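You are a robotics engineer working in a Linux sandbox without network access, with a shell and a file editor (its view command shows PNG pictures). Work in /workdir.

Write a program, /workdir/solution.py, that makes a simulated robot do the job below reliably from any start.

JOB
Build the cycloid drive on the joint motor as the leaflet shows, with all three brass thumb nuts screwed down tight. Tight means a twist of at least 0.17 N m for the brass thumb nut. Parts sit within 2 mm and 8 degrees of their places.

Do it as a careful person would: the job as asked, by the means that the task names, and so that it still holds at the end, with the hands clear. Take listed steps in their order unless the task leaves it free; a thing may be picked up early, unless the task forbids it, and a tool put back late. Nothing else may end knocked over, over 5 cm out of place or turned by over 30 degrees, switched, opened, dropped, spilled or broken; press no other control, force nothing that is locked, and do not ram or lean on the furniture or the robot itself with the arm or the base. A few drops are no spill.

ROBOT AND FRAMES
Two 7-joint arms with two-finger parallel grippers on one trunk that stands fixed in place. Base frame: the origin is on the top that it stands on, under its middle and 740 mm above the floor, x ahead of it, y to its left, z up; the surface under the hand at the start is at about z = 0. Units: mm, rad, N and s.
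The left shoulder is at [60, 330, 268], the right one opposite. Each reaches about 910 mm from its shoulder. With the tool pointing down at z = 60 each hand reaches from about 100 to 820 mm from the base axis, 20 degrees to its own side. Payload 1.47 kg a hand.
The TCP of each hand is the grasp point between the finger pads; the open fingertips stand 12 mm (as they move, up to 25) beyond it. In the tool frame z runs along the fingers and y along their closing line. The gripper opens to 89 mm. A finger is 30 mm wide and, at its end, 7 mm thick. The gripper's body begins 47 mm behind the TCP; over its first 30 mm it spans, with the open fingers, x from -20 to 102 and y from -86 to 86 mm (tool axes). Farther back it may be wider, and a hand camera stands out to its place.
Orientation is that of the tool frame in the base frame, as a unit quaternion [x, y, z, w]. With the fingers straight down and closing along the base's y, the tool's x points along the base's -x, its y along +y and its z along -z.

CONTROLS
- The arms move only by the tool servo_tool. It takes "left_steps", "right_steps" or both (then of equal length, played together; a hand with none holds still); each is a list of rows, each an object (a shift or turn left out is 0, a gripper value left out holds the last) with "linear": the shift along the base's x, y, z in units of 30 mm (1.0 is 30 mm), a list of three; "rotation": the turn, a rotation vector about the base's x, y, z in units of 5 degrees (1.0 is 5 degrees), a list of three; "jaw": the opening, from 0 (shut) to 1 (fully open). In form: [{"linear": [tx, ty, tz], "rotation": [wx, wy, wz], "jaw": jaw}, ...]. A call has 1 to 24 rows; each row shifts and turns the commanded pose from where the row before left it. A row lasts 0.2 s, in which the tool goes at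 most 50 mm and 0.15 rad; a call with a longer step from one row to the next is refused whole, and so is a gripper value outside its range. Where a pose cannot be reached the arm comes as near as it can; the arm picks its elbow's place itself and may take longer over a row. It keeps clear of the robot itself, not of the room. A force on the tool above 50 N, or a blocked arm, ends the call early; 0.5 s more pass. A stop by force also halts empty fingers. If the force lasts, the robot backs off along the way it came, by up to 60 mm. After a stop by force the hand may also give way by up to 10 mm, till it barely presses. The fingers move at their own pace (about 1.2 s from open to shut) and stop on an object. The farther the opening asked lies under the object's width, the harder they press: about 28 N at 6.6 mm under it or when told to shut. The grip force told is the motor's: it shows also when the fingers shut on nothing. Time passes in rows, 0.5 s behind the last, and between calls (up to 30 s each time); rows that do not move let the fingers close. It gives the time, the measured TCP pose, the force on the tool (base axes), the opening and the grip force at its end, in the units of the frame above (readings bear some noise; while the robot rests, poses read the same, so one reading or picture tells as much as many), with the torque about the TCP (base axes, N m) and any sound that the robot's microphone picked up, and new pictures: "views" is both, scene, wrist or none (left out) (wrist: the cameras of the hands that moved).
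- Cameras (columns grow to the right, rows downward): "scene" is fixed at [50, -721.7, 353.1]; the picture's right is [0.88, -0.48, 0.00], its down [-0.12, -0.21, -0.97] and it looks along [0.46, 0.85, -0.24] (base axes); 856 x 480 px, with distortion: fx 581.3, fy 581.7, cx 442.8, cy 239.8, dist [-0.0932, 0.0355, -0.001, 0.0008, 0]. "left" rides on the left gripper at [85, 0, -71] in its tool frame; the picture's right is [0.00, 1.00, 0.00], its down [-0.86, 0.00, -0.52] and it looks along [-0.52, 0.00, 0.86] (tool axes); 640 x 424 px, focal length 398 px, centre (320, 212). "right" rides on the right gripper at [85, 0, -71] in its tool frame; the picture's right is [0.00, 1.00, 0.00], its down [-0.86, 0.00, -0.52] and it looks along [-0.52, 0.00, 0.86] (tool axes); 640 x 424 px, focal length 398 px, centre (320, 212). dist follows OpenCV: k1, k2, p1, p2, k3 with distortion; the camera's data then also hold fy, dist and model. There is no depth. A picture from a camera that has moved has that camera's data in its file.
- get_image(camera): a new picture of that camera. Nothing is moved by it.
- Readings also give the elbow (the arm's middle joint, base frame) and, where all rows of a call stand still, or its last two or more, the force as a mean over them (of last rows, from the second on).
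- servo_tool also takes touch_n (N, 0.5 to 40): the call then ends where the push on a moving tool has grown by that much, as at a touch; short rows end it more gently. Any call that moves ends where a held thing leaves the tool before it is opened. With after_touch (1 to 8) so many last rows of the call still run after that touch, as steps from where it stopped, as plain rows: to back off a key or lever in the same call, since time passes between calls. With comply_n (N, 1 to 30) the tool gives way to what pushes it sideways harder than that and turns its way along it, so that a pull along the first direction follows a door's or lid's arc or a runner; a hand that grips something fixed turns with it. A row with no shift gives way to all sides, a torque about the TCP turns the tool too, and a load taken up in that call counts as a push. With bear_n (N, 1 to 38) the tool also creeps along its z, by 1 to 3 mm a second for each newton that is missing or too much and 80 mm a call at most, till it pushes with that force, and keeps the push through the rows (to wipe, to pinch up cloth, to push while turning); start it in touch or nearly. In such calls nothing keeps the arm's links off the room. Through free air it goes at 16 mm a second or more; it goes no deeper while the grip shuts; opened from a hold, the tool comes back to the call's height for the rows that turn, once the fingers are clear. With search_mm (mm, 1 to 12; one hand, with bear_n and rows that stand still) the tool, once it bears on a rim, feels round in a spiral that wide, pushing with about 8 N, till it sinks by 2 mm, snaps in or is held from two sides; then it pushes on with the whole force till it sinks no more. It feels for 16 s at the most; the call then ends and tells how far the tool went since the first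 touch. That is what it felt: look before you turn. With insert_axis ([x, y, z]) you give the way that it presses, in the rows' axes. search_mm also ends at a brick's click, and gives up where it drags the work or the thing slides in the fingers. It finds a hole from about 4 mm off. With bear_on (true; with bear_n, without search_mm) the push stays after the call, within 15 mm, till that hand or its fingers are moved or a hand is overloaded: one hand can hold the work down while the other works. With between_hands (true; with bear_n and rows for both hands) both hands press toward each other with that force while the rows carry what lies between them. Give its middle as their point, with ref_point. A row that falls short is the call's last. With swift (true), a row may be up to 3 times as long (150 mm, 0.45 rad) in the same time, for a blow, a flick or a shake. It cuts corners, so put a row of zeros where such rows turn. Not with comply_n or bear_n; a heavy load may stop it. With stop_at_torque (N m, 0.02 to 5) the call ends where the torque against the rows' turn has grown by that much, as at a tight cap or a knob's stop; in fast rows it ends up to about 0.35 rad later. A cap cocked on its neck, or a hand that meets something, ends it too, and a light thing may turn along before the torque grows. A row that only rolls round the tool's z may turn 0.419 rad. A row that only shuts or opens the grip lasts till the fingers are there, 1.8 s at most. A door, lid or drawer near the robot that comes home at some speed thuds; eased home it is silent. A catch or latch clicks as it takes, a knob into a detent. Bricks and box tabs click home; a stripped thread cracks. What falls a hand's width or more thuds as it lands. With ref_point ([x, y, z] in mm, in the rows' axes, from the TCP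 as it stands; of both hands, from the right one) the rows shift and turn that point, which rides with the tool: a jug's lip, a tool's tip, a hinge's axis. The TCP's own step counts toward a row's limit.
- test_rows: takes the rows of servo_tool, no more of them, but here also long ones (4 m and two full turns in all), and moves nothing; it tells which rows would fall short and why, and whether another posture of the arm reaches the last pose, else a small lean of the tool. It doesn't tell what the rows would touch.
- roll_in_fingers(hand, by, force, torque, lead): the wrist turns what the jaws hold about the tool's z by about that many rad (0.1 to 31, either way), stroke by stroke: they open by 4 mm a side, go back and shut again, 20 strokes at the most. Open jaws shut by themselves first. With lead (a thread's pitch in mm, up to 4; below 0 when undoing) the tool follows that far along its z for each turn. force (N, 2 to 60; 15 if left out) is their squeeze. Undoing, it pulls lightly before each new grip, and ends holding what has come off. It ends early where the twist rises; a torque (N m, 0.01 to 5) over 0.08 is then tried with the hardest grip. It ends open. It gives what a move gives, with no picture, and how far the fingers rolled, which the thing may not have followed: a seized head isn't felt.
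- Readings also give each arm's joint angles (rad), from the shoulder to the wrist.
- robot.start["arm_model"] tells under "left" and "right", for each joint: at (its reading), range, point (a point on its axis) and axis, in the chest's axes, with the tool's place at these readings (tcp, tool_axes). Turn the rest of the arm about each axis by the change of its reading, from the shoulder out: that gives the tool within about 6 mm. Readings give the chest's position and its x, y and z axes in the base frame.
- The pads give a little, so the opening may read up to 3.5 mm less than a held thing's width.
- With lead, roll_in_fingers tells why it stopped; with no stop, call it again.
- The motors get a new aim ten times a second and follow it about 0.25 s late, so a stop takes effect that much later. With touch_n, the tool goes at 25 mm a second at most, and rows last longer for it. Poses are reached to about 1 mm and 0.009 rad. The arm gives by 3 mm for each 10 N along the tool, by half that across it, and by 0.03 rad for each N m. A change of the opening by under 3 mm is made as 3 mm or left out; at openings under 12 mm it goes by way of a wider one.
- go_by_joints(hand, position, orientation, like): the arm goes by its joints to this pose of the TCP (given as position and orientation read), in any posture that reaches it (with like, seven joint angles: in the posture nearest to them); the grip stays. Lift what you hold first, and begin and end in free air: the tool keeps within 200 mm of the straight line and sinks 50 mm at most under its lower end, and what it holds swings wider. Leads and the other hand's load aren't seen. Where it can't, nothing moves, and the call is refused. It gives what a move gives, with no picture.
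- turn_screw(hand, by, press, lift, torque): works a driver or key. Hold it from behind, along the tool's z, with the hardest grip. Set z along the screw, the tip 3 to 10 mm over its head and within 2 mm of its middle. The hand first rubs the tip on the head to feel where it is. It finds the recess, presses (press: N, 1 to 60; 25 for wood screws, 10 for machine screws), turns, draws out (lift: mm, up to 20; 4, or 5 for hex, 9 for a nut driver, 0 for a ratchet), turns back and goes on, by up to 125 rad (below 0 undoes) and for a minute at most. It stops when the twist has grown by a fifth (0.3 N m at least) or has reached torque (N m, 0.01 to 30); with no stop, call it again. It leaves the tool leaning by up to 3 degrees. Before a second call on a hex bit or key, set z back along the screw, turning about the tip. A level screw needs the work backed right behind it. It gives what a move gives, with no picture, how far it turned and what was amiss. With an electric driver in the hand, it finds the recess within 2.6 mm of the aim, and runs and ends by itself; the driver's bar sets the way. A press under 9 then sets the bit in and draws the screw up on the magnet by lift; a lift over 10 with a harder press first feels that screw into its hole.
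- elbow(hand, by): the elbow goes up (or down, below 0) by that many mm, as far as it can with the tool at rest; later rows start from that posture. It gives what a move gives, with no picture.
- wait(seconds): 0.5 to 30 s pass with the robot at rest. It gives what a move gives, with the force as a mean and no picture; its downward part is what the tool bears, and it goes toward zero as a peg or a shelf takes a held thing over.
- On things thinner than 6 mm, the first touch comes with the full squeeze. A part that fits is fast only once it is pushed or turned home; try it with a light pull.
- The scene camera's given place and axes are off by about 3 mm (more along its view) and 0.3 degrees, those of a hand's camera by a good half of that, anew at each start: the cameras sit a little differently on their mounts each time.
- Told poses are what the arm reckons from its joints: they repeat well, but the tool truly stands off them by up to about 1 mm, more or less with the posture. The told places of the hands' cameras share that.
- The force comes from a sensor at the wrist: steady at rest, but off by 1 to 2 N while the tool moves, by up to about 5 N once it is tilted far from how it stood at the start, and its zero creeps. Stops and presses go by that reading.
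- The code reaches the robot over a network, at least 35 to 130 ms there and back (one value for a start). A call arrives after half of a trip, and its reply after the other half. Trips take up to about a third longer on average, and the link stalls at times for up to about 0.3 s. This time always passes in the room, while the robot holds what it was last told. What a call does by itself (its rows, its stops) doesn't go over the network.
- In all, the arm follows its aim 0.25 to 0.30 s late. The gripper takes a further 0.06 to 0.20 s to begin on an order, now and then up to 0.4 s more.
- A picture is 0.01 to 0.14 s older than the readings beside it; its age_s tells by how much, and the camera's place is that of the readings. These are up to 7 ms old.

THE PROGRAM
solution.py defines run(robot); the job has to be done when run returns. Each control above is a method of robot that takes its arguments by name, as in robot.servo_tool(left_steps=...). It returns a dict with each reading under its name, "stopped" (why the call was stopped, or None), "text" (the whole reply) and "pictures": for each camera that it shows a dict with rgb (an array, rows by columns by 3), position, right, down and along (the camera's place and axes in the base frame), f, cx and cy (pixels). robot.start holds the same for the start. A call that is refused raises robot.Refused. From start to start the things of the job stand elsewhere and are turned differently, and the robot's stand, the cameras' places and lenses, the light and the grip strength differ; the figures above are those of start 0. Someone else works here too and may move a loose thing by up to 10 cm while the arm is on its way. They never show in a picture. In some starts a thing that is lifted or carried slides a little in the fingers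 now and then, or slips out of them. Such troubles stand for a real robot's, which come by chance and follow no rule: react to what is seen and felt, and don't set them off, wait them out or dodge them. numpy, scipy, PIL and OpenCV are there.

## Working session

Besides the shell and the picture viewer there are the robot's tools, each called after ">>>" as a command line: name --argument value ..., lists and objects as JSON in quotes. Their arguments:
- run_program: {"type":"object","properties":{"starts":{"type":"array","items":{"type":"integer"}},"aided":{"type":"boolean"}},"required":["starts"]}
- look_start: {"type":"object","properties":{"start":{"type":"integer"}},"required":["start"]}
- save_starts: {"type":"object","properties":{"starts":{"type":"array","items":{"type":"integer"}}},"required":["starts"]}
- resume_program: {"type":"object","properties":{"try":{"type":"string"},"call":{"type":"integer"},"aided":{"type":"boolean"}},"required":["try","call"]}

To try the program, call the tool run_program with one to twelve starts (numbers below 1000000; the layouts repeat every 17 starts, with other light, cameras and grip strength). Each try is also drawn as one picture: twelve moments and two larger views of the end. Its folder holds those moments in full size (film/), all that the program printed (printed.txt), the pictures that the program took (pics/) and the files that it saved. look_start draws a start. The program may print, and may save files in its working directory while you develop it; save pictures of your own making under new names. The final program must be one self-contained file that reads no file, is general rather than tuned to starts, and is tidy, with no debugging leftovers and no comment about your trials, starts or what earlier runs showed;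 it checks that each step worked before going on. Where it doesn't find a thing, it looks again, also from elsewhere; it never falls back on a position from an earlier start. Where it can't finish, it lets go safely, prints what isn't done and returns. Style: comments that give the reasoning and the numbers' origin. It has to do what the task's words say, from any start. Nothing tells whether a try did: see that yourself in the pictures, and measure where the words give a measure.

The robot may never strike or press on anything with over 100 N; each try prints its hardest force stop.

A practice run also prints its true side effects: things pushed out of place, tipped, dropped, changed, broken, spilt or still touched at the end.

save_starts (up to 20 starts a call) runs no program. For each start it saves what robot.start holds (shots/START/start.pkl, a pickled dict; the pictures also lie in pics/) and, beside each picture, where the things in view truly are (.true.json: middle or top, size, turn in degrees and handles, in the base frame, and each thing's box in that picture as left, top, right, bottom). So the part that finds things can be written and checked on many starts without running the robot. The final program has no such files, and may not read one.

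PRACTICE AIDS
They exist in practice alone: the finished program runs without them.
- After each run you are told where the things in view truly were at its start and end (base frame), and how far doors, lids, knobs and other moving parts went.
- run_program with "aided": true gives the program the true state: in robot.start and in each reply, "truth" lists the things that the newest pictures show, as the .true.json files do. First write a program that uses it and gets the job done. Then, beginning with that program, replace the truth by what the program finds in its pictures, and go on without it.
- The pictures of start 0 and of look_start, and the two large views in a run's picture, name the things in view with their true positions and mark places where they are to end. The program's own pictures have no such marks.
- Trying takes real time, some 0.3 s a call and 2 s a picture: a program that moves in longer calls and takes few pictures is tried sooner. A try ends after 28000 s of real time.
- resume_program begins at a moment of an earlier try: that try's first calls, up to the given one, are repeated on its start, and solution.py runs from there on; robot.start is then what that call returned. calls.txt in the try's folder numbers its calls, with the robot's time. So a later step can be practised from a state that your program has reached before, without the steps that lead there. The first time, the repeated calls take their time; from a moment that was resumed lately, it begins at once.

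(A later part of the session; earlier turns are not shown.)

```bash
cd /workdir/dev; cat p4_survey.py p5_arm.py
```

```text
# ---------------------------------------------------------------- finding things on the table

CELL = 2.
TABLE = lattice(np.arange(20, 760, CELL), np.arange(-540, 640, CELL))
LEAFLET_SLOPE = np.tan(np.radians(64))
WALL, RIG = 600, -440  # y from the motor of the wall on the left and of another job's rig on the right


def flatten(view, layer, z):
    """The layer as seen from above on the level z, on the cells of TABLE."""
    lens = np.c_[np.eye(3, 2) * view.focal, np.r_[view.centre, 1]]
    mapping = lens @ view.axes.T @ np.c_[[0, CELL, 0], [CELL, 0, 0], np.r_[TABLE[0, 0], z] - view.eye]
    return cv2.warpPerspective(layer.astype(np.float32), mapping, TABLE.shape[1::-1], flags=cv2.WARP_INVERSE_MAP | cv2.INTER_LINEAR)


def annulus(inner, outer, order=0):
    steps = np.arange(-int(outer / CELL) - 1, int(outer / CELL) + 2) * CELL
    offset = steps[:, None] + 1j * steps
    weight = np.clip(np.minimum(abs(offset) - inner, outer - abs(offset)) / CELL + .5, 0, 1)
    return weight / weight.sum() * np.exp(1j * order * np.angle(offset))


def ring_mean(flat, inner, outer):
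    return cv2.filter2D(flat, -1, annulus(inner, outer).real)


def roundness(view, radius, z):
    """Near 1 where a circle of edges, light or dark, runs round a cell."""
    along_x, along_y = np.gradient(flatten(view, np.log(view.image.mean(2) + .1), z))
    doubled = (along_x + 1j * along_y) ** 2 / (along_x ** 2 + along_y ** 2 + .03 ** 2)
    kernel = annulus(radius - 1, radius + 1, 2)
    return cv2.filter2D(doubled.real, -1, kernel.real) + cv2.filter2D(doubled.imag, -1, kernel.imag)


def best_cell(scores, masks):
    """The cell with the best mean over the views that show it; lone views count less."""
    slack = np.ones((3, 3), np.uint8)  # the views agree to about one cell
    total = sum(cv2.dilate(score, slack) * mask for score, mask in zip(scores, masks))
    mean = cv2.GaussianBlur(total / (sum(masks) + .5), (0, 0), 1)
    return TABLE.reshape(-1, 2)[mean.argmax()], mean.max()


def find_motor(views):
    """The motor shows as a round deck over a black plate."""
    scores = [roundness(view, 72, 45) + ring_mean(flatten(view, view.image.mean(2) < .35, 4), 70, 90) for view in views]
    return best_cell(scores, [ring_mean(flatten(view, view.free, 45), 0, 72) ** 2 for view in views])


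def find_leaflet(views, motor):
    """Pose of the middle of the leaflet's front edge, by its two lower rows: pictures with blank paper between."""
    marks = np.array([(100, 30, 1), (100, 50, 1), (-75, 45, .5), (-120, 45, .5), (-97, 22, .5), (-97, 65, .5),
                      (175, 45, -1), (20, 45, -1), (-25, 45, -1), (-170, 45, -1)]
                     + [(across, 115, 1) for across in (-150, -50, 50, 150)]
                     + [(across, 125, -1) for across in (-195, -100, -8, 107)])  # across, height, inked or blank
    points = np.c_[marks[:, 1] / LEAFLET_SLOPE, marks[:, :2]]
    yaws = np.radians(np.arange(-12, 13, 2))
    places = lattice(np.arange(160, 320, 4), np.arange(-200, 200, 4), [0]).reshape(-1, 1, 1, 3) + [*motor[:2], 0]
    points = places + np.array([placed(points, [0, 0, 0, yaw]) for yaw in yaws])
    ink = seen = 0
    for view in views:
        mask = view.free.copy()
        view.block(drum(*motor[:2], 110, 0, 50), mask)
        darkest = view.image.min(2)
        paper = cv2.morphologyEx(darkest, cv2.MORPH_CLOSE, np.ones((91, 91)))
        layer = cv2.GaussianBlur(np.clip(2 * (1 - darkest / (paper + .01)), 0, 1), (0, 0), 4)
        both = sample(np.dstack([layer * mask, mask]).astype(np.float32), view.project(points))
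        ink, seen = ink + both[..., 0], seen + both[..., 1]
    score = ((ink + .1) / (seen + .3)) @ marks[:, 2] / 8
    i, j = np.unravel_index(score.argmax(), score.shape)
    return np.r_[places[i, 0, 0], yaws[j]]


def leaflet_points(pose):
    """The leaflet is an A3 sheet, 420 mm wide, that leans back over its own foot to a height of 265 mm."""
    across, z, back = lattice(np.linspace(-214, 214, 15), np.linspace(0, 265, 12), [0, 1]).reshape(-1, 3).T
    return placed(np.c_[np.where(back, 195 - z * 60 / 265, z / LEAFLET_SLOPE - 3), across, z], pose)


def fixed_solids(motor, cam, leaflet):
    """Cylinders for all that stays: the robot, the motor, the leaflet as a flight of steps, the wall and the rig."""
    steps = [(back + 32, across, 40, 0, min((back + 22) * LEAFLET_SLOPE, 267))
             for back in range(0, 133, 22) for across in np.linspace(-190, 190, 11)]
    room = [(motor[0], motor[1] + WALL + 5000, 5000, 0, 2000), (motor[0] + 110, motor[1] + RIG - 200, 200, 0, 130)]
    whole = MOTOR_SOLIDS + [(*ECCENTRIC * unit(cam), 6.5, 46, 60)]
    return np.concatenate([ROBOT, solids_at(whole, motor), solids_at(steps, leaflet), room])


def mask_without(view, bodies):
    """Mask of the pixels that show none of these convex bodies, nor the robot."""
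    mask = view.free.copy()
    for body in bodies + [drum(*cylinder) for cylinder in ROBOT]:
        view.block(body, mask)
    return mask


def motor_bodies(motor):
    plate = placed(lattice([-76, 76], [-76, 76], [0, 4]).reshape(-1, 3), motor)
    return [plate, drum(*motor[:2], 74, 0, 46), drum(*motor[:2], 72, 46, 98)]


def seal(view, look, radius, z):
    """How much more of its colour the ring of a bearing's seal has than the steel inside and outside it."""
    flat = flatten(view, view.image @ np.float32(look[:3]) / (view.image.sum(2) + .5), z)
    steel = np.maximum(ring_mean(flat, 0, radius - 3), ring_mean(flat, radius + 3, radius + 6))
    return ring_mean(flat, radius - 1, radius + 1) - steel


def colour(view, mask, hues, inner, outer, beyond, z):
    """How much more of these hues the ring between two radii has than the table beyond a third."""
    flat = flatten(view, view.hued(*hues) * mask, z)
    return ring_mean(flat, inner, outer) - ring_mean(flat, beyond, beyond + 4)


# How much each cell looks like a part that rests at the height z; about 1 where it is in plain view. In the scaled
# pictures bronze has a hue of 32 to 37 degrees, brass 39 to 46, the disc 13 to 27 and the cover 211 to 225.
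LIKENESS = {
    'cover': lambda view, mask, z: 1.3 * colour(view, mask, (200, 240), 19, 28, 60, z + 8),
    'disc': lambda view, mask, z: 1.2 * colour(view, mask, (8, 28), 14, 33, 40, z + 6),
    'nut': lambda view, mask, z: 1.2 * colour(view, mask, (37, 55), 5, 12, 19, z + 10),
    'roller': lambda view, mask, z: 1.3 * colour(view, mask, (27, 42), 0, 7, 14, z + 7),
    'large bearing': lambda view, mask, z:
        roundness(view, 18.5, z + 7) + roundness(view, 12, z + 10) + 5 * seal(view, BLUE, 15.2, z + 10),
    'hub': lambda view, mask, z: roundness(view, 27, z + 21) + roundness(view, 12, z + 50),
    'small bearing': lambda view, mask, z:
        roundness(view, 11, z + 9) + roundness(view, 6.5, z + 14) + 5 * seal(view, RED, 8.8, z + 14),
}
BARE_STEEL = ('hub', 'large bearing', 'small bearing')  # known by round edges alone, which other things half match


def likeliest(name, views, masks, zone, z):
    """(quality, x, y, z) of the place in the zone that looks most like the part. Only at its true height do views agree."""
    _, _, radius, _, top = KINDS[name].solids[0]
    shown = [ring_mean(flatten(view, mask, z + top), 0, radius) ** 4 * zone for view, mask in zip(views, masks)]
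    place, quality = best_cell([LIKENESS[name](view, mask, z) for view, mask in zip(views, masks)], shown)
    return quality, *place, z


def mask_out(part, views, masks):
    """The views disagree by about 2 mm, so that much more is masked."""
    for (view, mask), (x, y, radius, bottom, top) in product(zip(views, masks), part.solids()):
        view.block(drum(x, y, radius + 2, bottom, top), mask)


# ---------------------------------------------------------------- moving an arm

PARKED = {'left': np.array([400., 340, 360, 0, 0]), 'right': np.array([400., -340, 360, 0, 0])}
# Joint angles near the parked poses. An arm keeps its posture from there on; the left elbow has to lean in, off the wall.
POSTURE = {'left': [-1., -.7, .7, 2.1, .4, 1.6, -.45], 'right': [0, -.48, 0, 2.19, 0, 1.42, 0]}


class Arm:
    """One arm. A pose is (x, y, z, yaw, lean) of its hand frame, with the yaw not wrapped: joint 7 has its ends."""

    def __init__(self, robot, side):
        self.robot, self.side, self.shoulder = robot, side, SHOULDER[side]
        self.model, self.chest = robot.start['arm_model'][side], robot.start['chest position']
        self.mount, self.motor = np.zeros(6), None
        self.held, self.span = None, 0.  # the part in the hand frame, and the opening at which it is held
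        self.yaw, self.usual_swing = 0., None
        self.read(robot.start, anew=True)

    def read(self, reply, anew=False):
        """Takes in a reply; anew, rows count from where the tool stands. Gives why the call stopped, or None."""
        stopped = reply['stopped']
        self.place = np.array(reply[self.side + '_position'], float)
        self.axes = Rotation.from_quat(reply[self.side + '_orientation']).as_matrix() @ FLIP
        self.opening, self.elbow = reply[self.side + '_gripper_width'], np.array(reply[self.side + '_elbow'])
        self.joints = np.array(reply[self.side + '_joint angles'])
        self.yaw += wrap(bearing(self.axes[:, 1]) - TURN / 4 - self.yaw)
        lost = self.held and (self.opening < self.span - 3 or 'left the tool' in (stopped or ''))
        if anew or stopped or lost:
            self.aim = self.place, self.axes
        if lost:
            self.held = None
            raise Missed
        return stopped

    def outward(self, place):
        """The yaw that puts the camera on the far side from the shoulder: the middle of joint 7's range."""
        return bearing(place[:2] - self.shoulder)

    def wrist_range(self, pose):
        """How far from the shoulder's axis the wrist is: under 205 mm the elbow is at its end, over 690 it is straight."""
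        return np.hypot(*(pose[:2] - 250 * np.sin(pose[4]) * unit(pose[3]) - self.shoulder))

    def pose(self):
        place, axes = self.aim
        return np.r_[place, self.yaw + wrap(bearing(axes[:, 1]) - TURN / 4 - self.yaw), np.arctan2(axes[2, 0], axes[2, 2])]

    def arc(self, start, goal, step):
        """Poses from start to goal that swing round the shoulder, so that the arm never folds up on the way."""
        first, last = (np.r_[np.hypot(*(pose[:2] - self.shoulder)), self.outward(pose), pose[2:]] for pose in (start, goal))
        change = last - first
        length = np.linalg.norm(change[:3] * [1, max(first[0], last[0]), 1])
        count = int(np.ceil(max(length / step, np.hypot(*change[3:]) / .125, 1)))  # a row may turn 0.15 rad
        way = first + np.arange(1, count + 1)[:, None] / count * change
        return list(np.c_[self.shoulder + way[:, :1] * unit(way[:, 1]), way[:, 2:]])

    def through(self, stops, step):
        return [pose for start, goal in zip([self.pose(), *stops], stops) for pose in self.arc(start, goal, step)]

    def rows(self, frames):
        return [{'linear': list((place - before) / 30),
                 'rotation': list(Rotation.from_matrix(axes @ turned.T).as_rotvec(degrees=True) / 5)}
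                for (before, turned), (place, axes) in zip([self.aim, *frames], frames)]

    def reaches(self, way, then):
        """Whether the arm can follow the way and then take these poses. The test takes 24 rows, so the way is thinned out."""
        poses = way[::-1][::len(way) // (24 - len(then)) + 1][::-1] + list(then)
        rows = self.rows([(pose[:3], attitude(*pose[3:])) for pose in poses])
        return 'every row is in reach' in self.robot.test_rows(**{self.side + '_steps': rows})['text']

    def forecast(self, poses):
        """The joint angles and the elbow's place at each pose.

        The arm turns its joints as little as it can, so its way is foreseen by the pseudo-inverse of its model.
        """
        joints = self.joints
        for pose in np.repeat(poses, 2, 0):  # two Newton steps to each, damped near singular postures
            axes = np.r_[self.model['axis'], self.model['tool_axes']]
            points = np.r_[self.model['point'], [self.model['tcp']]] + self.chest
            for k, turn in reversed(list(enumerate(spin(axes[:7] * (joints - self.model['at'])[:, None])))):
                axes[k:], points[k:] = axes[k:] @ turn.T, (points[k:] - points[k]) @ turn.T + points[k]
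            turn = Rotation.from_matrix(attitude(*pose[3:]) @ FLIP @ axes[7:]).as_rotvec()
            # Folded up, the arm raises its elbow to keep the forearm off the shoulder: this sum stays under 3.16 rad.
            folding = np.array([0, 0, np.sign(joints[2]) / 4, 1, 0, 0, 0])
            excess = max(folding @ joints - 3.16, 0)
            slopes = np.c_[np.cross(axes[:7], points[7] - points[:7]) / 300, axes[:7], 3 * folding * (excess > 0)]
            wanted = np.r_[(pose[:3] - points[7]) / 300, turn, -3 * excess]  # 300 mm count as 1 rad
            joints = joints + slopes @ np.linalg.solve(slopes.T @ slopes + .003 * np.eye(7), wanted)
            yield joints, points[3]

    def behaves(self, poses, most_y):
        """Whether the elbow stays under this y on the way, and no joint meets its end: there the elbow would jump round."""
        (low, high), doubt = np.transpose(self.model['range']) + [[.06], [-.06]], 0
        high[3] = np.inf  # the elbow's own joint is kept from its end by the raising
        for joints, elbow in self.forecast(poses):
            doubt = 80 if abs(joints[1]) < .2 else doubt  # from an upright upper arm on, the forecast is that loose
            beyond = abs(joints - joints.clip(low, high)) > abs(self.joints - self.joints.clip(low, high)) + .01
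            if beyond.any() or elbow[1] > max(most_y - doubt, self.elbow[1] + 5):
                return False
        return True

    def play(self, frames, opening=None, **options):
        """Moves through (place, axes) frames. Gives why it stopped on the way, or None."""
        for first in range(0, len(frames), 24):
            rows = self.rows(frames[first:first + 24])
            if opening is not None:
                rows[0]['jaw'] = opening / FULL_OPENING
            self.aim = frames[first + len(rows) - 1]
            stopped = self.read(self.robot.servo_tool(**{self.side + '_steps': rows}, **options))
            if stopped or np.linalg.norm(self.place - self.aim[0]) > 5:
                self.aim = self.place, self.axes
                return stopped or 'the arm fell short'
        return None

    def go(self, stops, opening=None, step=40., **options):
        return self.play([(pose[:3], attitude(*pose[3:])) for pose in self.through(stops, step)], opening, **options)

    def shift(self, by, turn=(0, 0, 0), step=20., **options):
        """A straight move from the commanded pose. A last row that stands still lets the arm settle."""
        count = int(np.ceil(max(np.linalg.norm(by) / step, np.linalg.norm(turn) / .1, 1)))
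        return self.play([(self.aim[0] + share * np.array(by), spin(share * np.array(turn)) @ self.aim[1])
                          for share in np.minimum(np.arange(1, count + 2) / count, 1)], **options)

    def home_in(self, goal):
        """The arm reaches poses in steps of about 1 mm and 0.01 rad. This takes the step that is nearest the goal."""
        for _ in range(3):
            off, turn = goal[:3] - self.place, Rotation.from_matrix(attitude(*goal[3:]) @ self.axes.T).as_rotvec()
            if abs(off[:2]).max() < .6 and abs(turn).max() < .007:
                return
            self.shift(np.round(off * .9), turn * (abs(turn) > .006))

    def swing(self):
        """How far the elbow stands beside the upright plane through shoulder and hand."""
        return (self.elbow[:2] - self.shoulder) @ unit(self.outward(self.place) + TURN / 4)

    def swung_out(self):
        """The elbow can creep round over many moves."""
        return self.usual_swing is None or abs(self.swing() - self.usual_swing) > 30

    def take_posture(self):
        goal = PARKED[self.side]
        orientation = Rotation.from_matrix(attitude(*goal[3:]) @ FLIP).as_quat()
        reply = self.robot.go_by_joints(hand=self.side, position=list(goal[:3]), orientation=list(orientation),
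                                        like=POSTURE[self.side])
        self.yaw = goal[3]
        self.read(reply, anew=True)
        self.usual_swing = self.swing()

    def jaws(self, opening):
        self.held = None
        self.read(self.robot.servo_tool(**{self.side + '_steps': [{'jaw': opening / FULL_OPENING}]}))

    def look(self):
        """A picture bears no readings, so they are taken just before it, with the arm at rest."""
        self.read(self.robot.wait(seconds=.5))
        picture = self.robot.get_image(camera=self.side)['pictures'][self.side]
        return View(picture, self.place, self.axes, self.opening, self.mount)
```

```bash
cd /workdir/dev; sed -n 1,300p p6_job.py
```

```text
# ---------------------------------------------------------------- the workplace

# Poses for the survey, all above the leaflet's top. Two rows: one looks back at the arms' feet, one ahead.
SURVEY = {'left': [(540, 330, 340, 0, .35), (540, 80, 340, 0, .35), (340, 80, 330, -.3, 0), (340, 340, 330, 0, 0)],
          'right': [(540, -260, 340, 0, .35), (540, -40, 340, 0, .35), (340, -80, 330, .3, 0), (340, -300, 330, 0, 0)]}
MARGIN = 8  # kept from everything on the way
FOREARM = 135  # kept between elbow and wall: the forearm's axis passes 78 mm off the elbow, and it is 45 mm in radius
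LIFT = 16  # parts are carried this low over the table: just above the small ones, and not far to fall


def raised(pose, by):
    return pose + [0, 0, by, 0, 0]


def backed(pose, by):
    """The hand drawn back along its fingers."""
    return pose + np.r_[by * attitude(*pose[3:])[:, 2], 0, 0]


class Workplace:
    """What stands where, and how the hands get about without touching it."""

    def __init__(self, robot):
        self.robot = robot
        self.arms = [Arm(robot, side) for side in SHOULDER]
        self.busy = None
        self.motor = self.leaflet = self.fixed = None
        self.cam = np.zeros(2)
        self.loose, self.built, self.mistaken = [], [], []
        self.wanted = dict.fromkeys(KINDS, 1) | {'roller': len(PINS), 'nut': len(POSTS)}
        self.shifts = cycle([(0, 0), (-25, 70), (-25, -50)])

    def solids(self, besides=None):
        return np.concatenate([self.fixed] + [part.solids() for part in self.loose + self.built if part is not besides])

    @staticmethod
    def near(points, solids):
        """The solids that come within 30 mm of the points' box."""
        low, high = points.min(0) - 30, points.max(0) + 30
        aside = np.linalg.norm(solids[:, :2] - solids[:, :2].clip(low[:2], high[:2]), axis=1)
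        return solids[(aside < solids[:, 2]) & (solids[:, 4] > low[2])]

    def clearance(self, points, poses, solids):
        """The least gap that these points of the hand frame keep, over all poses; the hand's body also from the table."""
        gaps = []
        for pose in poses:
            at = placed(points, pose)
            gaps += [gap(at, self.near(at, solids)), at[points[:, 2] > 40, 2].min()]
        return min(gaps)

    def headroom(self, points, pose, solids):
        """The least z of the hand at which these points of it pass over the table and what stands on it."""
        at = placed(points, raised(pose, -pose[2]))
        x, y, radius, _, top = self.near(at, solids[solids[:, 4] < 300]).T  # what is taller has to be gone round
        over = np.hypot(at[:, :1] - x, at[:, 1:2] - y) < radius + MARGIN
        return (np.max(over * (top + MARGIN), axis=1, initial=LIFT) - at[:, 2]).max()

    @staticmethod
    def bulk(arm, opening=None):
        """Points on the hand and on what it holds."""
        return np.concatenate([hand_points(max(arm.opening, opening or 0))] + ([arm.held.points()] if arm.held else []))

    def travel(self, arm, goal, opening=None, then=()):
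        """Goes to the goal by a clear way, provided that the arm can then take the further poses. Tells whether it did.

        An empty hand flies level; one with a part keeps low, and climbs only over what is in the way.
        """
        points, solids, step = self.bulk(arm, opening), self.solids(), 20 if arm.held else 35
        for detour in (False, True):
            start = arm.pose()
            middle = (start + goal) / 2
            middle[:2] = arm.shoulder + 360 * unit(arm.outward(middle))
            way = np.array([start] + arm.through([middle] * detour + [goal], step))
            heights = np.array([self.headroom(points, pose, solids) for pose in way])
            if arm.held:
                apart = np.maximum(abs(np.arange(len(way))[:, None] - np.arange(len(way))) - 1, 0)
                way[:, 2] = np.maximum((heights - 25 * apart).max(1), min(start[2], goal[2]))
            else:
                way[:, 2] = max(*heights, start[2], goal[2])
            way = arm.through([*way, goal], 1.3 * step)
            if self.clearance(points, way, solids) >= min(MARGIN, self.clearance(points, [start, goal], solids)) - 2 \
                    and arm.behaves([*way, *then], self.motor[1] + WALL - FOREARM) \
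                    and arm.reaches(way, then) and not arm.go(way, opening):
                return True
        return False

    def engage(self, arm):
        """Only one arm works at a time; the other waits high up on its own side."""
        if self.busy not in (None, arm):
            self.park(self.busy)
        if arm.swung_out():
            self.park(arm)
        self.busy = arm

    @staticmethod
    def unwind(arm):
        """Straight up, and then by the joints into the usual posture."""
        arm.shift([0, 0, max(PARKED[arm.side][2] - arm.place[2], 0)])
        arm.take_posture()

    def park(self, arm):
        """An elbow that has crept over toward the wall would swing into it on a level way, so it goes back by the joints."""
        goal, level = PARKED[arm.side], self.motor is not None and arm.swing() < arm.usual_swing + 80
        arrived = np.allclose(arm.place, goal[:3], atol=2) or level and self.travel(arm, goal)
        if not arrived or arm.swung_out():
            self.unwind(arm)
        self.busy = None

    def overview(self, arm, shift):
        """Pictures of this arm's half of the table, with the fingers shut so that they hide little."""
        self.engage(arm)
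        self.park(arm)
        views = []
        for pose in SURVEY[arm.side]:
            arm.go([pose + np.r_[shift, 0, 0, 0]], opening=0)
            views.append(arm.look())
        arm.go([PARKED[arm.side]])
        return views

    def round_motor(self, arm):
        """Close pictures of the motor from four sides."""
        self.engage(arm)
        yaws = arm.outward(self.motor) + np.array([-1.9, -.65, .65, 1.9])
        return [arm.look() for yaw in yaws if self.travel(arm, np.r_[self.motor[:2] + 25 * unit(yaw), 195, yaw, 0], 0)]

    def calibrate(self, arm):
        """Each arm keeps its own figure of the motor, so that its own errors cancel."""
        views = self.round_motor(arm)
        if len(views) < 2:
            raise Trouble(f'the {arm.side} hand could not look at the motor')
        quarters = [[self.motor + [0, 0, 0, k * TURN / 4 + turn] for turn in np.linspace(-.15, .15, 7)] for k in range(4)]
        guesses = [search(views[:1], motor_shape, poses, 10, step=2) for poses in quarters]
        arm.motor, arm.mount, share = max((calibrate(views, pose) for pose in guesses), key=lambda result: result[2])
        if share < .4:
            raise Trouble('the motor does not look as expected')
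        for view in views:
            view.remount(arm.mount)
        self.cam += unit(find_cam(views, arm.motor))
        self.motor, self.fixed = arm.motor, fixed_solids(arm.motor, bearing(self.cam), self.leaflet)

    def survey(self):
        """Finds all loose parts anew. If any is missing, it adds views from other places and from round the motor."""
        views = []
        for _ in range(2):
            shift = next(self.shifts)
            fresh = [(arm, self.overview(arm, shift)) for arm in self.arms]
            views += [view for _, some in fresh for view in some]
            if self.motor is None:
                place, quality = find_motor(views)
                if quality < .3:
                    continue
                self.motor = np.r_[place, 0, 0]
                self.leaflet = find_leaflet(views, self.motor)
                self.fixed = fixed_solids(self.motor, 0, self.leaflet)
                for arm, some in fresh:
                    self.calibrate(arm)
                    for view in some:
                        view.remount(arm.mount)
            self.sort_out(views)
            if not self.missing():
                return
        if self.motor is None:
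            raise Trouble('the motor was not found')
        views += self.round_motor(self.arms[int(self.motor[1] < 0)])
        for name in self.missing():
            self.hunt(name, views)

    def missing(self):
        return [name for name, count in self.wanted.items() for _ in range(count - sum(part.name == name for part in self.loose))]

    def zone(self, name):
        """The cells of TABLE where this part may yet be: between wall and rig, and off the parts already found."""
        zone = (TABLE[..., 0] > 40) & (TABLE[..., 1] > self.motor[1] + RIG) & (TABLE[..., 1] < self.motor[1] + WALL - 10)
        for *centre, radius, _, _ in [solid for part in self.loose for solid in part.solids()]:
            zone &= np.linalg.norm(TABLE - centre, axis=2) > radius + 3
        for part in self.mistaken:
            zone &= (np.linalg.norm(TABLE - part.middle[:2], axis=2) > 8) | (part.name != name)
        return zone

    def sort_out(self, views):
        """Lists the parts on the open table, the plainest first. Each is masked out, so that one next to it shows alone."""
        masks = [mask_without(view, motor_bodies(self.motor) + [leaflet_points(self.leaflet)]) for view in views]
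        self.loose = []
        for name in LIKENESS:
            for _ in range(self.wanted[name]):
                quality, *spot = likeliest(name, views, masks, self.zone(name), 0)
                if quality < (.6 if name in BARE_STEEL else .45):
                    break
                part = Part.resting(name, spot)
                if name == 'cover':  # its arms are in the way of other things
                    part, _ = part.located(views, 3, (3, 3, 0, 0, .1), turns=np.arange(0, TURN / 3, .1))
                self.loose.append(part)
                mask_out(part, views, masks)

    def hunt(self, name, views):
        """Looks for a part that may have fallen on its side, or onto the motor's plate, its deck or what is built on it.

        The likeliest places, two on the motor and three beside it, are tested by fitting the part's edges there.
        """
        masks, zone, found = [mask_without(view, [leaflet_points(self.leaflet)]) for view in views], self.zone(name), []

        def test(quality, *spot):
            middle = np.add([spot], [0, 0, 7])
            showing = [view for view, mask in zip(views, masks) if sample(mask, view.project(middle))[0]]
            if quality > .15 and showing:
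                nearest = sorted(showing, key=lambda view: np.linalg.norm(view.eye - middle))[:3]
                part, share = Part.resting(name, spot, astray=True).identified(nearest, 9)
                found.append((share + quality / 2, part))

        for part in self.loose + [part for part in self.built if {part.name, name} <= {'roller', 'nut'}]:
            mask_out(part, views, masks)
        deck = zone & (np.linalg.norm(TABLE - self.motor[:2], axis=2) < 75)
        for place in sorted(likeliest(name, views, masks, deck, z) for z in range(46, 95, 8))[-2:]:
            test(*place)
        for view, mask in zip(views, masks):
            view.block(drum(*self.motor[:2], 72, 38, 46), mask)
        for _ in range(3):
            place = likeliest(name, views, masks, zone, 3)
            zone &= np.linalg.norm(TABLE - place[1:3], axis=2) > 25
            test(*place)
        if found:
            self.loose.append(max(found, key=lambda result: result[0])[1])


# ---------------------------------------------------------------- picking up and putting down

# Leans of the hand. Beyond the first the camera would meet the table, beyond the last the gripper's body.
LEANS = (-.7, -.6, -.45, -.3, 0, .5, .75, 1., 1.15)
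# The leans, offsets and skews to choose a grip from.
SQUARELY = (0,), [(0, 0), (0, 5)], (0,)
AMONG_PINS = (0,), [*product(np.linspace(-13.5, 13.5, 13), (0, 3))], (0, -.25, .25, -.5, .5)
LEANING = LEANS, [*product((0, -5, 5, -10, 10), (0, 3)), (0, 6)], (0,)
# pose: of the hand when it grips; width: of the part between the pads; opening: of the fingers on their way there;
# rest: the lean at which the part can be put down from this grip.
Grasp = namedtuple('Grasp', 'cost arm pose width opening rest')


def lowerings(held, width):
    """(cost, lean of the hand, the part's lean at rest) for the ways to put a held part down, the best first.

    Leaning the hand stands a fallen part up: let go within 0.5 rad of upright, it drops onto its foot.
    """
    ways = []
    for lean in LEANS:
        part = held.moved(np.zeros(3), attitude(0, lean))
        fall = max(part.bottom() + tip_depth(width, lean) + 1.5, 0)  # where the fingertips meet the table first
        ways += [(20 * rank + 8 * abs(part.tilt - rest) + fall + abs(lean), lean, rest)
                 for rank, rest in enumerate(held.kind.rests) if abs(part.tilt - rest) < (.25 if rest else .52)]
    return sorted(ways)


class Picker(Workplace):
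    def __init__(self, robot):
        super().__init__(robot)
        self.failed = []  # poses at which a grip came to nothing

    def grasps(self, part, leans, offsets, skews):
        """Ways to grip the part, the best first. An offset is how far across the pads it lies, and how far the hand is raised."""
        kind, solids, found = part.kind, self.solids(part), []
        floor, length = part.bottom() + kind.ledge * (part.tilt < .5), max(solid[4] for solid in kind.solids)
        if not part.lying:
            sides = [(yaw, part.width, part.width) for yaw in np.arange(24) * TURN / 24]
        else:  # taken across its axis or by its ends; if askew, the pads turn it straight
            sizes = np.array([part.width, length])
            sides = [(part.pose[3] + k * TURN / 4 + skew, sizes[k % 2], np.roll(sizes, k) @ abs(unit(skew)))
                     for k, skew in product((0, 2) if part.name == 'hub' else range(4), skews)]
        for (yaw, width, span), lean, (aside, rise) in product(sides, leans, offsets):
            axes, opening = attitude(yaw, lean), round(span) + (5 if part.astray else 10)
            place = part.handle - axes @ [aside, 0, 4 - tip_reach(width)]
            place[2] = max(place[2], floor + 2.2 + tip_depth(width, lean)) + rise
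            held, points, pose = part.gripped(place, axes), hand_points(opening), np.r_[place, yaw, lean]
            ways = lowerings(held, width)
            # The pads have to cover the part's middle or, on an upright part, at least its top 3 mm.
            spots = [(part.handle - place) @ axes] + [held.place + (length - 3) * held.axes[:, 2]] * int(part.tilt < .5)
            hold = max(min(z + tip_reach(width), 15 - abs(x), 4) for x, _, z in spots)
            if not ways or hold < 1:
                continue
            room = min(self.clearance(points, [backed(pose, by) for by in (0, 45, 100, 160)], solids),
                       5 * gap((placed(points, pose) - part.place) @ part.axes, kind.solids))
            if room < 1.2 or part.astray and self.clearance(hand_points(round(span)), [pose], solids) < 0:
                continue  # the closing pads must not take a pin along
            hidden = gap(np.linspace(part.middle, placed(CAMERA_PLACE, backed(pose, 45)), 30)[2:], solids) < 0
            for arm in self.arms:
                turn = wrap(yaw - arm.outward(place))
                if abs(turn) < 2.65 and 205 < arm.wrist_range(pose) < 690:  # joint 7 ends at about 3 rad
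                    across = max(-place[1] * np.sign(arm.shoulder[1]), 0)
                    cost = ways[0][0] + abs(arm.wrist_range(pose) - 380) / 60 + across / 40 + 2 * (arm is not self.busy) \
                        + abs(turn) + 4 * abs(lean) + .4 * abs(aside) + 2 * (span - width) + rise - min(room, 10) - hold + 10 * hidden \
                        + 8 * sum(np.allclose(place, at, atol=15) and np.allclose(axes, its, atol=.4) for at, its in self.failed)
                    found.append(Grasp(cost, arm, np.r_[place, arm.outward(place) + turn, lean], width, opening, ways[0][2]))
        return sorted(found, key=lambda grasp: grasp.cost)

    def approach(self, part):
        """Brings a hand to where it looks at the part; upright and squarely if possible. Gives the grasp, or None."""
        for choices in [AMONG_PINS, LEANING] if part.astray else [SQUARELY, LEANING] if part.tilt < .1 else [LEANING]:
            grasps = self.grasps(part, *choices)
            for arm, rest in dict.fromkeys((grasp.arm, grasp.rest) for grasp in grasps):
                self.engage(arm)
```

```bash
cd /workdir/dev; sed -n 301,600p p6_job.py; cat tail.py; cat brief.sh flow.sh seg.sh ed.py
```

```text
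                for grasp in [grasp for grasp in grasps if (grasp.arm, grasp.rest) == (arm, rest)][:30]:
                    if abs(arm.opening - grasp.opening) > 3:
                        arm.jaws(grasp.opening)  # how near the arm goes to the robot's body depends on it
                    if self.travel(arm, backed(grasp.pose, 160), then=[backed(grasp.pose, by) for by in (80, -3, 80, 160)]):
                        return grasp
        return None

    def examine(self, grasp, part):
        """Looks at the part from afar and from close by. Gives it as it is found, and the grasp's pose shifted onto it."""
        arm, views, found = grasp.arm, part.views[-2:], part
        for reach in (9, 4):
            views.append(arm.look())
            found, _ = found.identified(views, reach)
            if found.fitted(views[-1:], np.zeros(5))[1] < .3:  # the newest picture counts: someone may have moved it
                self.mistaken = self.mistaken[-2:] + [part]
                arm.go([backed(grasp.pose, 160)])
                raise Missed
            pose, found.views = grasp.pose + np.r_[found.handle - part.handle, 0, 0], views
            if self.clearance(hand_points(grasp.opening), [backed(pose, 45)], self.solids(part)) < 1:
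                return found, None
            arm.go([backed(pose, 45)])
        same = abs(found.tilt - part.tilt) < .3 and abs(found.axes[:, 2] @ part.axes[:, 2]) > .985
        clear = self.clearance(hand_points(grasp.opening), [pose], self.solids(part)) > .8
        return found, pose if same and clear and arm.reaches([], [pose]) else None

    def pick(self, name):
        """Tries to pick up a part of this name, the one nearest the motor first. Gives the arm that holds it, or None."""
        parts = sorted((part for part in self.loose if part.name == name), key=lambda part: np.hypot(*(part.place[:2] - self.motor[:2])))
        for part in parts:
            grasp = self.approach(part)
            if grasp:
                break
        else:
            self.mistaken = self.mistaken[-2:] + parts[:1]
            raise Missed
        arm = grasp.arm
        found, pose = self.examine(grasp, part)
        self.loose[self.loose.index(part)] = found
        if pose is not None:
            found.views = []
            near = backed(pose, 45)
            arm.home_in(near)
            if not arm.shift(np.r_[(pose - near)[:2], pose[2] - arm.place[2]], step=5, touch_n=6):
                arm.jaws(0)
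                if abs(arm.opening - grasp.width + 1) < 3:
                    return self.lift(arm, found)
                arm.jaws(grasp.opening)
        self.failed.append((grasp.pose[:3], attitude(*grasp.pose[3:])))
        arm.go([backed(arm.pose(), 100)])
        return None

    def lift(self, arm, part):
        arm.held, arm.span = part.gripped(arm.place, arm.axes), arm.opening
        self.loose.remove(part)
        # Further out from among the motor's pins or from beside the robot; the hub's pins show from 40 mm up.
        far = part.astray or abs(arm.pose()[4]) > .1 or part.name == 'hub'
        if 'force' in (arm.shift(arm.axes[:, 2] * (45 if far else LIFT), step=5, touch_n=10) or ''):
            arm.jaws(arm.span + 6)
            raise Trouble(f'the {part.name} is stuck')
        return arm

    def free_places(self, arm, lean, rest):
        """(pose of the hand, the part as it then rests) for putting the held part down, the best first.

        A part that can't yet be stood up is laid so that the next grip can turn it further, if there is such a place.
        """
        held, start, solids, places = arm.held, arm.pose(), self.solids(), []
        size = np.linalg.norm(held.points() - held.middle, axis=1).max()
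        for radius, angle in product(range(310, 540, 30), np.arange(-1.3, 1.3, .1)):
            spot = np.r_[arm.shoulder + radius * unit(angle), 0]
            if spot[0] < 180 or gap(spot[None], solids - [0, 0, -size, 10, -10]) < 30:
                continue
            for turn in np.arange(-2, 2.1, .5):
                part = held.moved(np.zeros(3), attitude(angle + turn, lean))
                down = np.r_[(spot - part.middle)[:2], max(-part.bottom(), tip_depth(arm.span, lean) + 1.5), angle + turn, lean]
                if 250 < arm.wrist_range(down) < 600:
                    laid = Part.resting(held.name, spot, part.pose[3] if rest else part.heading, rest)
                    places.append((np.hypot(*(down - start)[:2]) + 60 * abs(down[3] - start[3]) + 40 * abs(turn), down, laid))
        nearest = [place[1:] for place in sorted(places, key=lambda place: place[0])[::3]]  # neighbours mostly fail alike
        places = [(down, laid) for down, laid in nearest[:150]
                  if self.clearance(hand_points(arm.span + 12), [down, backed(down, 80)], solids) > 6]
        handy = ((down, laid) for down, laid in places
                 if rest and any(grasp.rest < rest for grasp in self.grasps(laid, LEANS, [(0, 0), (-10, 0), (10, 0)], (0,))))
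        return chain(islice(handy, 15), places[:20])

    def set_aside(self, arm):
        """Puts the held part down at a free place, upright if it can. If the arm finds no way, it unwinds first."""
        for unwound in (False, True):
            if unwound:
                self.unwind(arm)
            for _, lean, rest in lowerings(arm.held, arm.span):
                for down, laid in self.free_places(arm, lean, rest):
                    if self.travel(arm, raised(down, LIFT), then=[raised(down, -4), backed(down, 80), raised(down, 200)]):
                        arm.shift([0, 0, -LIFT - 2], step=2, touch_n=3)
                        arm.jaws(arm.span + 12)
                        arm.go([backed(down, 80)], step=20)
                        self.loose.append(laid)
                        return
        raise Trouble(f'there is no free place to put the {arm.held.name} down')


# ---------------------------------------------------------------- the job

TIGHT = .17  # N m, as the job asks
NUT_HOME = 77  # the top of the cover's arms
NUDGES = [(0, 0, 0), (1, 0, 0), (-1, 0, 0), (0, 1, 0), (0, -1, 0), (0, 0, .01), (0, 0, -.01)]  # x, y, yaw


class Job(Picker):
    def __init__(self, robot):
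        super().__init__(robot)
        self.slack = 0  # nuts that are on but didn't take the torque

    @staticmethod
    def measure(arm, reach, depth, spread, swing=0.):
        """Finds how the part sits in the fingers. Of the two, a shift along x or z, one has to be taken as known."""
        turns = np.linspace(-swing, swing, 2 * int(swing / .05) + 1)
        part, share = arm.held.located([arm.look().in_hand()], reach, spread, depth, turns)
        if share > .3:
            arm.held = part

    @staticmethod
    def hand_for(held, seat, yaw):
        """The upright hand's pose that brings the held part to its seat."""
        return np.r_[seat.place - attitude(yaw) @ held.place, yaw, 0]

    def carry(self, arm, seat):
        """Brings the held part over its seat, with the fingers turned to where they have room. Tells whether it did."""
        held, kind, solids, start, outward = arm.held, seat.kind, self.solids(), arm.pose(), arm.outward(seat.place)
        yaws = outward + wrap(seat.heading - held.heading - outward + np.arange(0, TURN - .01, kind.period or TURN / 48))
        hand = hand_points(kind.width + 5)
        hand = hand[hand[:, 2] > 1 - tip_reach(kind.width)]  # the tips themselves come close to what the part rests on

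        def cost(yaw):
            room = self.clearance(hand, [self.hand_for(held, seat, yaw)], solids)
            return abs(yaw - outward) + .3 * abs(yaw - start[3]) - 3 * min(room, 3.5)

        for yaw in sorted(yaws[abs(yaws - outward) < 2.4], key=cost)[:12]:
            down = self.hand_for(held, seat, yaw)
            over = max(self.headroom(self.bulk(arm), down, solids) - down[2], kind.entry + MARGIN - kind.seat)
            if self.travel(arm, raised(down, over), then=[down]):
                return True
        return False

    def insert(self, arm, seat):
        """Lowers the part onto its seat by touch. Tells whether it got there.

        A part that lands on top of its pin feels its way on. The cover would be levered round in the fingers by that,
        as its holes are far out, so it is lifted and tried one step of the arm further to each side.
        """
        kind, hover, wide = seat.kind, arm.pose(), seat.name == 'cover'
        for *aside, turn in NUDGES if wide else NUDGES[:1] * 2:
            self.measure(arm, 1, 6, (.4, .4, 3, 0, .004))  # on the way it may have slid down in the fingers
            yaw = hover[3] + (wrap(seat.heading - arm.held.heading - hover[3], kind.period) if kind.period else 0)
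            down = self.hand_for(arm.held, seat, yaw + turn) + [*aside, 0, 0, 0]
            entry = raised(down, kind.entry + 5 - kind.seat)
            if not arm.go([raised(down, max(hover[2], entry[2]) - down[2]), entry], step=5, touch_n=6):
                arm.home_in(entry)
                arm.shift([0, 0, down[2] - 3 - arm.place[2]], step=1.5 if wide else 3, touch_n=4)
            if arm.place[2] > down[2] + 2.5 and not wide:
                arm.read(self.robot.servo_tool(**{arm.side + '_steps': [{}] * 4}, bear_n=12, search_mm=3), anew=True)
            off = arm.place - down[:3]
            if -6 < off[2] <= 2.5 and np.hypot(*off[:2]) < 4:  # deeper or farther off, it sank beside its pin
                return True
            arm.shift([0, 0, hover[2] - arm.place[2]], step=10)
        return False

    def roll(self, arm, by, torque):
        """Turns the nut with the hardest grip, along its M6 x 1 thread. Tells whether it took the torque.

        The hand sinks with the lead even while the pads slip, and fingertips that rubbed on the cover would feign a twist.
        """
        lowest = NUT_HOME + tip_reach(KINDS['nut'].width) + 1.5
        if arm.place[2] < lowest + 2.5:
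            arm.shift([0, 0, lowest + 3.5 - arm.place[2]])
        reply = self.robot.roll_in_fingers(hand=arm.side, by=by, force=60, torque=torque, lead=1)
        stopped = arm.read(reply, anew=True) or ''
        slipped = re.search(r'about ([\d.]+) N m', stopped)
        return arm.place[2] > lowest and ('rose to the torque' in stopped or bool(slipped) and float(slipped[1]) >= torque)

    def screw_down(self, arm):
        """Runs the nut down its 6 turns till it takes a little over the torque asked. Tells whether it did."""
        arm.held = None
        tight = any(self.roll(arm, 25, TIGHT + .01) for _ in range(7))
        self.roll(arm, 6, .25)  # a margin: as much more as the pads can give, which for a weak grip is about 0.2 N m
        return tight

    def sits(self, arm, seat):
        """The part as it is seen on its seat, or None. In doubt, the hand looks again from another side."""
        for turn in (0, -.7 * np.sign(arm.yaw - arm.outward(seat.place))):
            arm.go([np.r_[arm.aim[0][:2], 170 if seat.name == 'hub' else 150, arm.pose()[3] + turn, 0]], step=20)
            part, share = seat.located([arm.look()], 1, (.5, .5, 2, 0, .05))
            if share > .35 and abs(part.place[2] - seat.place[2]) < 3:
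                return Part(seat.name, seat.place, part.axes)
        return None

    def put_on(self, arm, at, yaw):
        """Brings the held part to its place on the motor and leaves it there. Gives it as it is seen to sit, or None."""
        name, kind = arm.held.name, arm.held.kind
        self.measure(arm, 3, 0, (1, .5, .3, 0, .05), kind.period / 2)
        seat = Part(name, placed(np.r_[at, kind.seat], arm.motor), attitude(arm.motor[3] + yaw))
        if not (self.carry(arm, seat) and self.insert(arm, seat)):
            return None
        if name == 'nut':
            tight = self.screw_down(arm)
            seat = Part(name, np.r_[seat.place[:2], NUT_HOME], seat.axes)
        else:
            arm.jaws(kind.width + 5)
        part = self.sits(arm, seat)
        if not part:
            raise Missed
        self.slack += name == 'nut' and not tight
        return part

    def build(self, name, at, yaw=0.):
        """Puts one part on the motor; at and yaw are its place in the motor's frame."""
        for _ in range(14):
            try:
                arm = self.pick(name)
                if not arm:
                    continue
                # Only a part that was taken squarely from the table sits in the fingers as it has to on the motor.
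                square = arm.held.pose[4] < .1 and abs(arm.pose()[4]) < .1 and abs(arm.held.middle[0]) < 3 and not arm.held.astray
                part = square and self.put_on(arm, at, yaw)
                if part:
                    self.built.append(part)
                    self.wanted[name] -= 1
                    return part
                self.set_aside(arm)
            except Missed:
                self.survey()
        raise Trouble(f'the {name} could not be put in its place')

    def assemble(self):
        for arm in self.arms[::-1]:  # the right one first: it starts in the middle, in the left one's way
            self.park(arm)
        self.survey()
        for pin in PINS:
            self.build('roller', pin)
        # Along the cam the disc has a hollow against the rollers; it turns back by a seventh of the cam's turn.
        cam = bearing(self.cam)
        self.build('small bearing', ECCENTRIC * unit(cam))
        disc = self.build('disc', ECCENTRIC * unit(cam), (np.pi - cam) / 7)
        self.build('hub', (0, 0), disc.heading - self.motor[3])  # its pins go into the holes, one in each lobe
        self.build('large bearing', (0, 0))
        self.build('cover', (0, 0))
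        for post in POSTS:
            self.build('nut', post)
        if self.slack:
            raise Trouble(f'{self.slack} of the nuts did not take {TIGHT} N m')

    def clear_hands(self):
        """Puts down what a hand still holds, where it is if there is no better place, and parks it."""
        arm = self.busy
        if arm:
            with suppress(Trouble, Missed):
                if arm.held:
                    self.set_aside(arm)
            with suppress(Missed):
                if arm.held:
                    arm.shift([0, 0, -arm.place[2]], step=5, touch_n=3)
                    arm.jaws(arm.span + 6)
            self.park(arm)


def run(robot):
    job = Job(robot)
    try:
        job.assemble()
        print('The drive is built and its three nuts are tight.')
    except (Trouble, robot.Refused) as trouble:
        print(f'Not finished: {trouble}. Still to be put on:', {name: count for name, count in job.wanted.items() if count})
    with suppress(robot.Refused):
        job.clear_hands()


# ======== development logging
import pickle, time, sys
np.set_printoptions(suppress=True, precision=2, linewidth=200)
LOG=open('log.txt','w'); PICS={}; TRUTH={}; STATE={'t':0,'n':0}
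def log(*a): print(f"[{STATE['n']} {STATE['t']:.0f}]",*a,file=LOG,flush=True)
def _wrap(owner,name,show):
    f=owner[name] if isinstance(owner,dict) else getattr(owner,name)
    def g(*a,**k):
        try: r=f(*a,**k)
        except (Missed,Trouble) as e:
            if not getattr(e,'told',0): log(name,'RAISED',repr(e)); e.told=1
            raise
        m=show(r,*a,**k)
        if m is not None: log(name,m)
        return r
    if isinstance(owner,dict): owner[name]=g
    else: setattr(owner,name,g)
class Spy:
    def __init__(s,r): s.r=r; s.start=r.start; s.Refused=r.Refused
    def __getattr__(s,n):
        def f(**k):
            try: o=getattr(s.r,n)(**k)
            except s.Refused as e: log('REFUSED',n,e); raise
            STATE['t']=o.get('t',STATE['t']); STATE['n']+=1
            for t in o.get('truth',[]) or []: TRUTH[t['name'],tuple(t['centre']),t['yaw'],t.get('tilt')]=dict(t,n=STATE['n'])
            side=k.get('hand') or ('left' if 'left_steps' in k else 'right')
            if 'left_elbow' in o and o['left_elbow'][1]>STATE.get('elbow',(-999,))[0]: STATE['elbow']=(o['left_elbow'][1],STATE['n'],o['left_position'])
            if side+'_finger_force' in o: STATE['grip',side]=max(STATE.get(('grip',side),0),o[side+'_finger_force'])
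            if n=='get_image': STATE['pic']=o['pictures'][k['camera']]; STATE['truth']=o.get('truth')
            elif n=='test_rows':
                if 'every' not in o['text']: log('  test',side,o['text'][:110])
            elif o.get('stopped') or 'search_mm' in k or n not in('servo_tool','wait') or 'sound' in o['text']:
                log('  ',n,side,{a:b for a,b in k.items() if 'steps' not in a and a not in('hand','position','orientation','like')},o[side+'_position'],o[side+'_force'],o[side+'_gripper_width'],(o['stopped'] or '')[:90],[l for l in o['text'].split('\n') if any(w in l for w in ('sound','rolled','went'))])
            return o
        return f
def _look(v,arm):
    p=dict(STATE['pic']); p.update(tcp=arm.place,axes=arm.axes,w=arm.opening,side=arm.side,mount=arm.mount,truth=STATE['truth']); PICS[STATE['n']]=p; v.n=STATE['n']
_wrap(Arm,'look',_look)
def _d(p): return f'{p.name}{"*"*p.astray} {p.middle} tilt {p.tilt:.2f} yaw {p.pose[3] if p.tilt>.5 else p.heading:.2f}'
def _located(r,part,views,*a,**k):
    v=views[-1]; hand=bool(np.linalg.norm(v.eye[:2]-[85,0])<8)
    PICS[v.n].setdefault('fits',[]).append((part.name,part.pose,r[0].pose,r[1],hand))
    if sys._getframe(2).f_code.co_name=='identified': return None
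    return f'{"hand " if hand else ""}{_d(r[0])} d {r[0].middle-part.middle} share {r[1]:.2f}'
_wrap(Part,'located',_located)
_wrap(Part,'identified',lambda r,p,*a:f'{_d(r[0])} share {r[1]:.2f}')
_wrap(Arm,'home_in',lambda r,a,g:f'{a.place-g[:3]}' if abs((a.place-g[:3])[:2]).max()>.6 else None)
_wrap(Arm,'play',lambda r,a,*b,**k:f'{r} {a.place}' if r and 'short' in r else None)
_wrap(Workplace,'calibrate',lambda r,j,a:f'{a.side} motor {a.motor[:2]} {a.motor[3]:.4f} mount {a.mount} cam {np.degrees(bearing(j.cam)):.1f} leaflet {j.leaflet}')
_wrap(Workplace,'sort_out',lambda r,j,v:f'{len(j.loose)}/{sum(j.wanted.values())} '+' '.join(f'{p.name[:2]}({p.pose[0]:.0f},{p.pose[1]:.0f})' for p in j.loose))
_wrap(globals(),'likeliest',lambda r,n,*a:f'{n} {np.array(r)}' if r[0]<.7 and (r[0]>.12 or r[3]<4) else None)
_wrap(Workplace,'hunt',lambda r,j,n,v:_d(j.loose[-1]) if j.loose else 'nothing')
_wrap(Workplace,'travel',lambda r,j,a,g,*b,**k:None if r else f'no {a.side} {g}')
_wrap(Picker,'approach',lambda r,j,p:_d(p)+(f' {r.arm.side} {r.pose} cost {r.cost:.1f} elbow {r.arm.elbow} swing {r.arm.swing():.0f}' if r else ' NONE'))
_wrap(Picker,'examine',lambda r,*a:'REPLAN' if r[1] is None else None)
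_wrap(Picker,'pick',lambda r,j,n:f'{_d(r.held)} w {r.opening} at {r.place}' if r else 'None')
_wrap(Picker,'set_aside',lambda r,j,a:f'{_d(j.loose[-1])} hand {a.pose()}')
_wrap(Job,'carry',lambda r,j,a,s:None if r else 'False')
_wrap(Job,'insert',lambda r,j,a,s:f'{s.name} {r} yaw {a.yaw:.2f} off {a.place+a.axes@a.held.place-s.place} w {a.opening}')
_wrap(Job,'put_on',lambda r,*a:None)
_behaves=Arm.behaves; _go=Arm.go
def behaves(a,poses,most): STATE['most']=most; return _behaves(a,poses,most)
def go(a,stops,opening=None,step=40.,**o):
    f=list(a.forecast(a.through(stops,step)+list(stops[-1:]))) if a.side=='left' and 'most' in STATE else None
    r=_go(a,stops,opening,step,**o)
    if f and not r and (abs(f[-1][1]-a.elbow).max()>35 or a.elbow[1]>STATE['most']): log('ELBOW',a.elbow,'forecast',f[-1][1].round(),'most',round(STATE['most']),a.pose(),a.joints)
    return r
Arm.behaves=behaves; Arm.go=go
_run=run
def run(robot):
    t0=time.process_time()
    try: _run(Spy(robot))
    finally:
        for p in PICS.values(): p['rgb']=cv2.imencode('.png',p['rgb'])[1]
        pickle.dump((PICS,list(TRUTH.values())),open('P.pkl','wb')); log('cpu',round(time.process_time()-t0),'grip',STATE.get(('grip','left')),STATE.get(('grip','right')),'elbow y',STATE.get('elbow'))
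for d in "$@"; do echo "== $d"; grep -v "   test" /workdir/runs/$d/log.txt | awk '
/calibrate/ {if (ENVIRON["CAL"]) print substr($0,1,150); next}
/sort_out/ {print $1,$2,$3,$4; next}
/left the tool|DROPPED|ELBOW|False|RAISED|REFUSED|REPLAN|NONE|set_aside|hunt|pick None|cpu|fell short|sound|blocked|above 50/ {print substr($0,1,190); next}
/roll_in/ {s=$0; sub(/\{.*\}/,"",s); if (ENVIRON["ROLL"]) print substr(s,1,200); next}
/ identified | located hand/ {if ($NF<0.5) print substr($0,1,150); next}
/search_mm/ {n++}
/go_by_joints/ {g++}
END {print "searches",n+0,"joints",g+0}'; done
for d in "$@"; do echo "== $d"; grep -v "   test\|located\|likeliest\|calibrate\|go_by_joints\|home_in" /workdir/runs/$d/log.txt | sed 's/  */ /g' | awk -v from="${FROM:-.}" '
$0 ~ from {on=1} !on {next}
/travel no/ {t++; next} t {print "  travel no x" t; t=0}
/sort_out/ {print $1,$2,$3,$4; next}
/identified/ && !ENVIRON["ID"] {next}
/touch_n/ && !/left the tool/ {next}
{print substr($0,1,135)}'; done
awk -v a=$2 -v b=$3 '{n=substr($1,2)+0} n>=a && n<=b' /workdir/runs/$1/log.txt | sed 's/  */ /g' | cut -c1-${4:-170}
def sub(file,old,new,count=1):
    s=open('/workdir/dev/'+file).read()
    assert s.count(old)>=1,(file,old)
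    assert count==0 or s.count(old)==count,(file,old,s.count(old))
    open('/workdir/dev/'+file,'w').write(s.replace(old,new))
def between(file,a,b,new):
    s=open('/workdir/dev/'+file).read(); i=s.index(a); j=s.index(b,i+1) if b else len(s)
    open('/workdir/dev/'+file,'w').write(s[:i]+new+s[j:])
```

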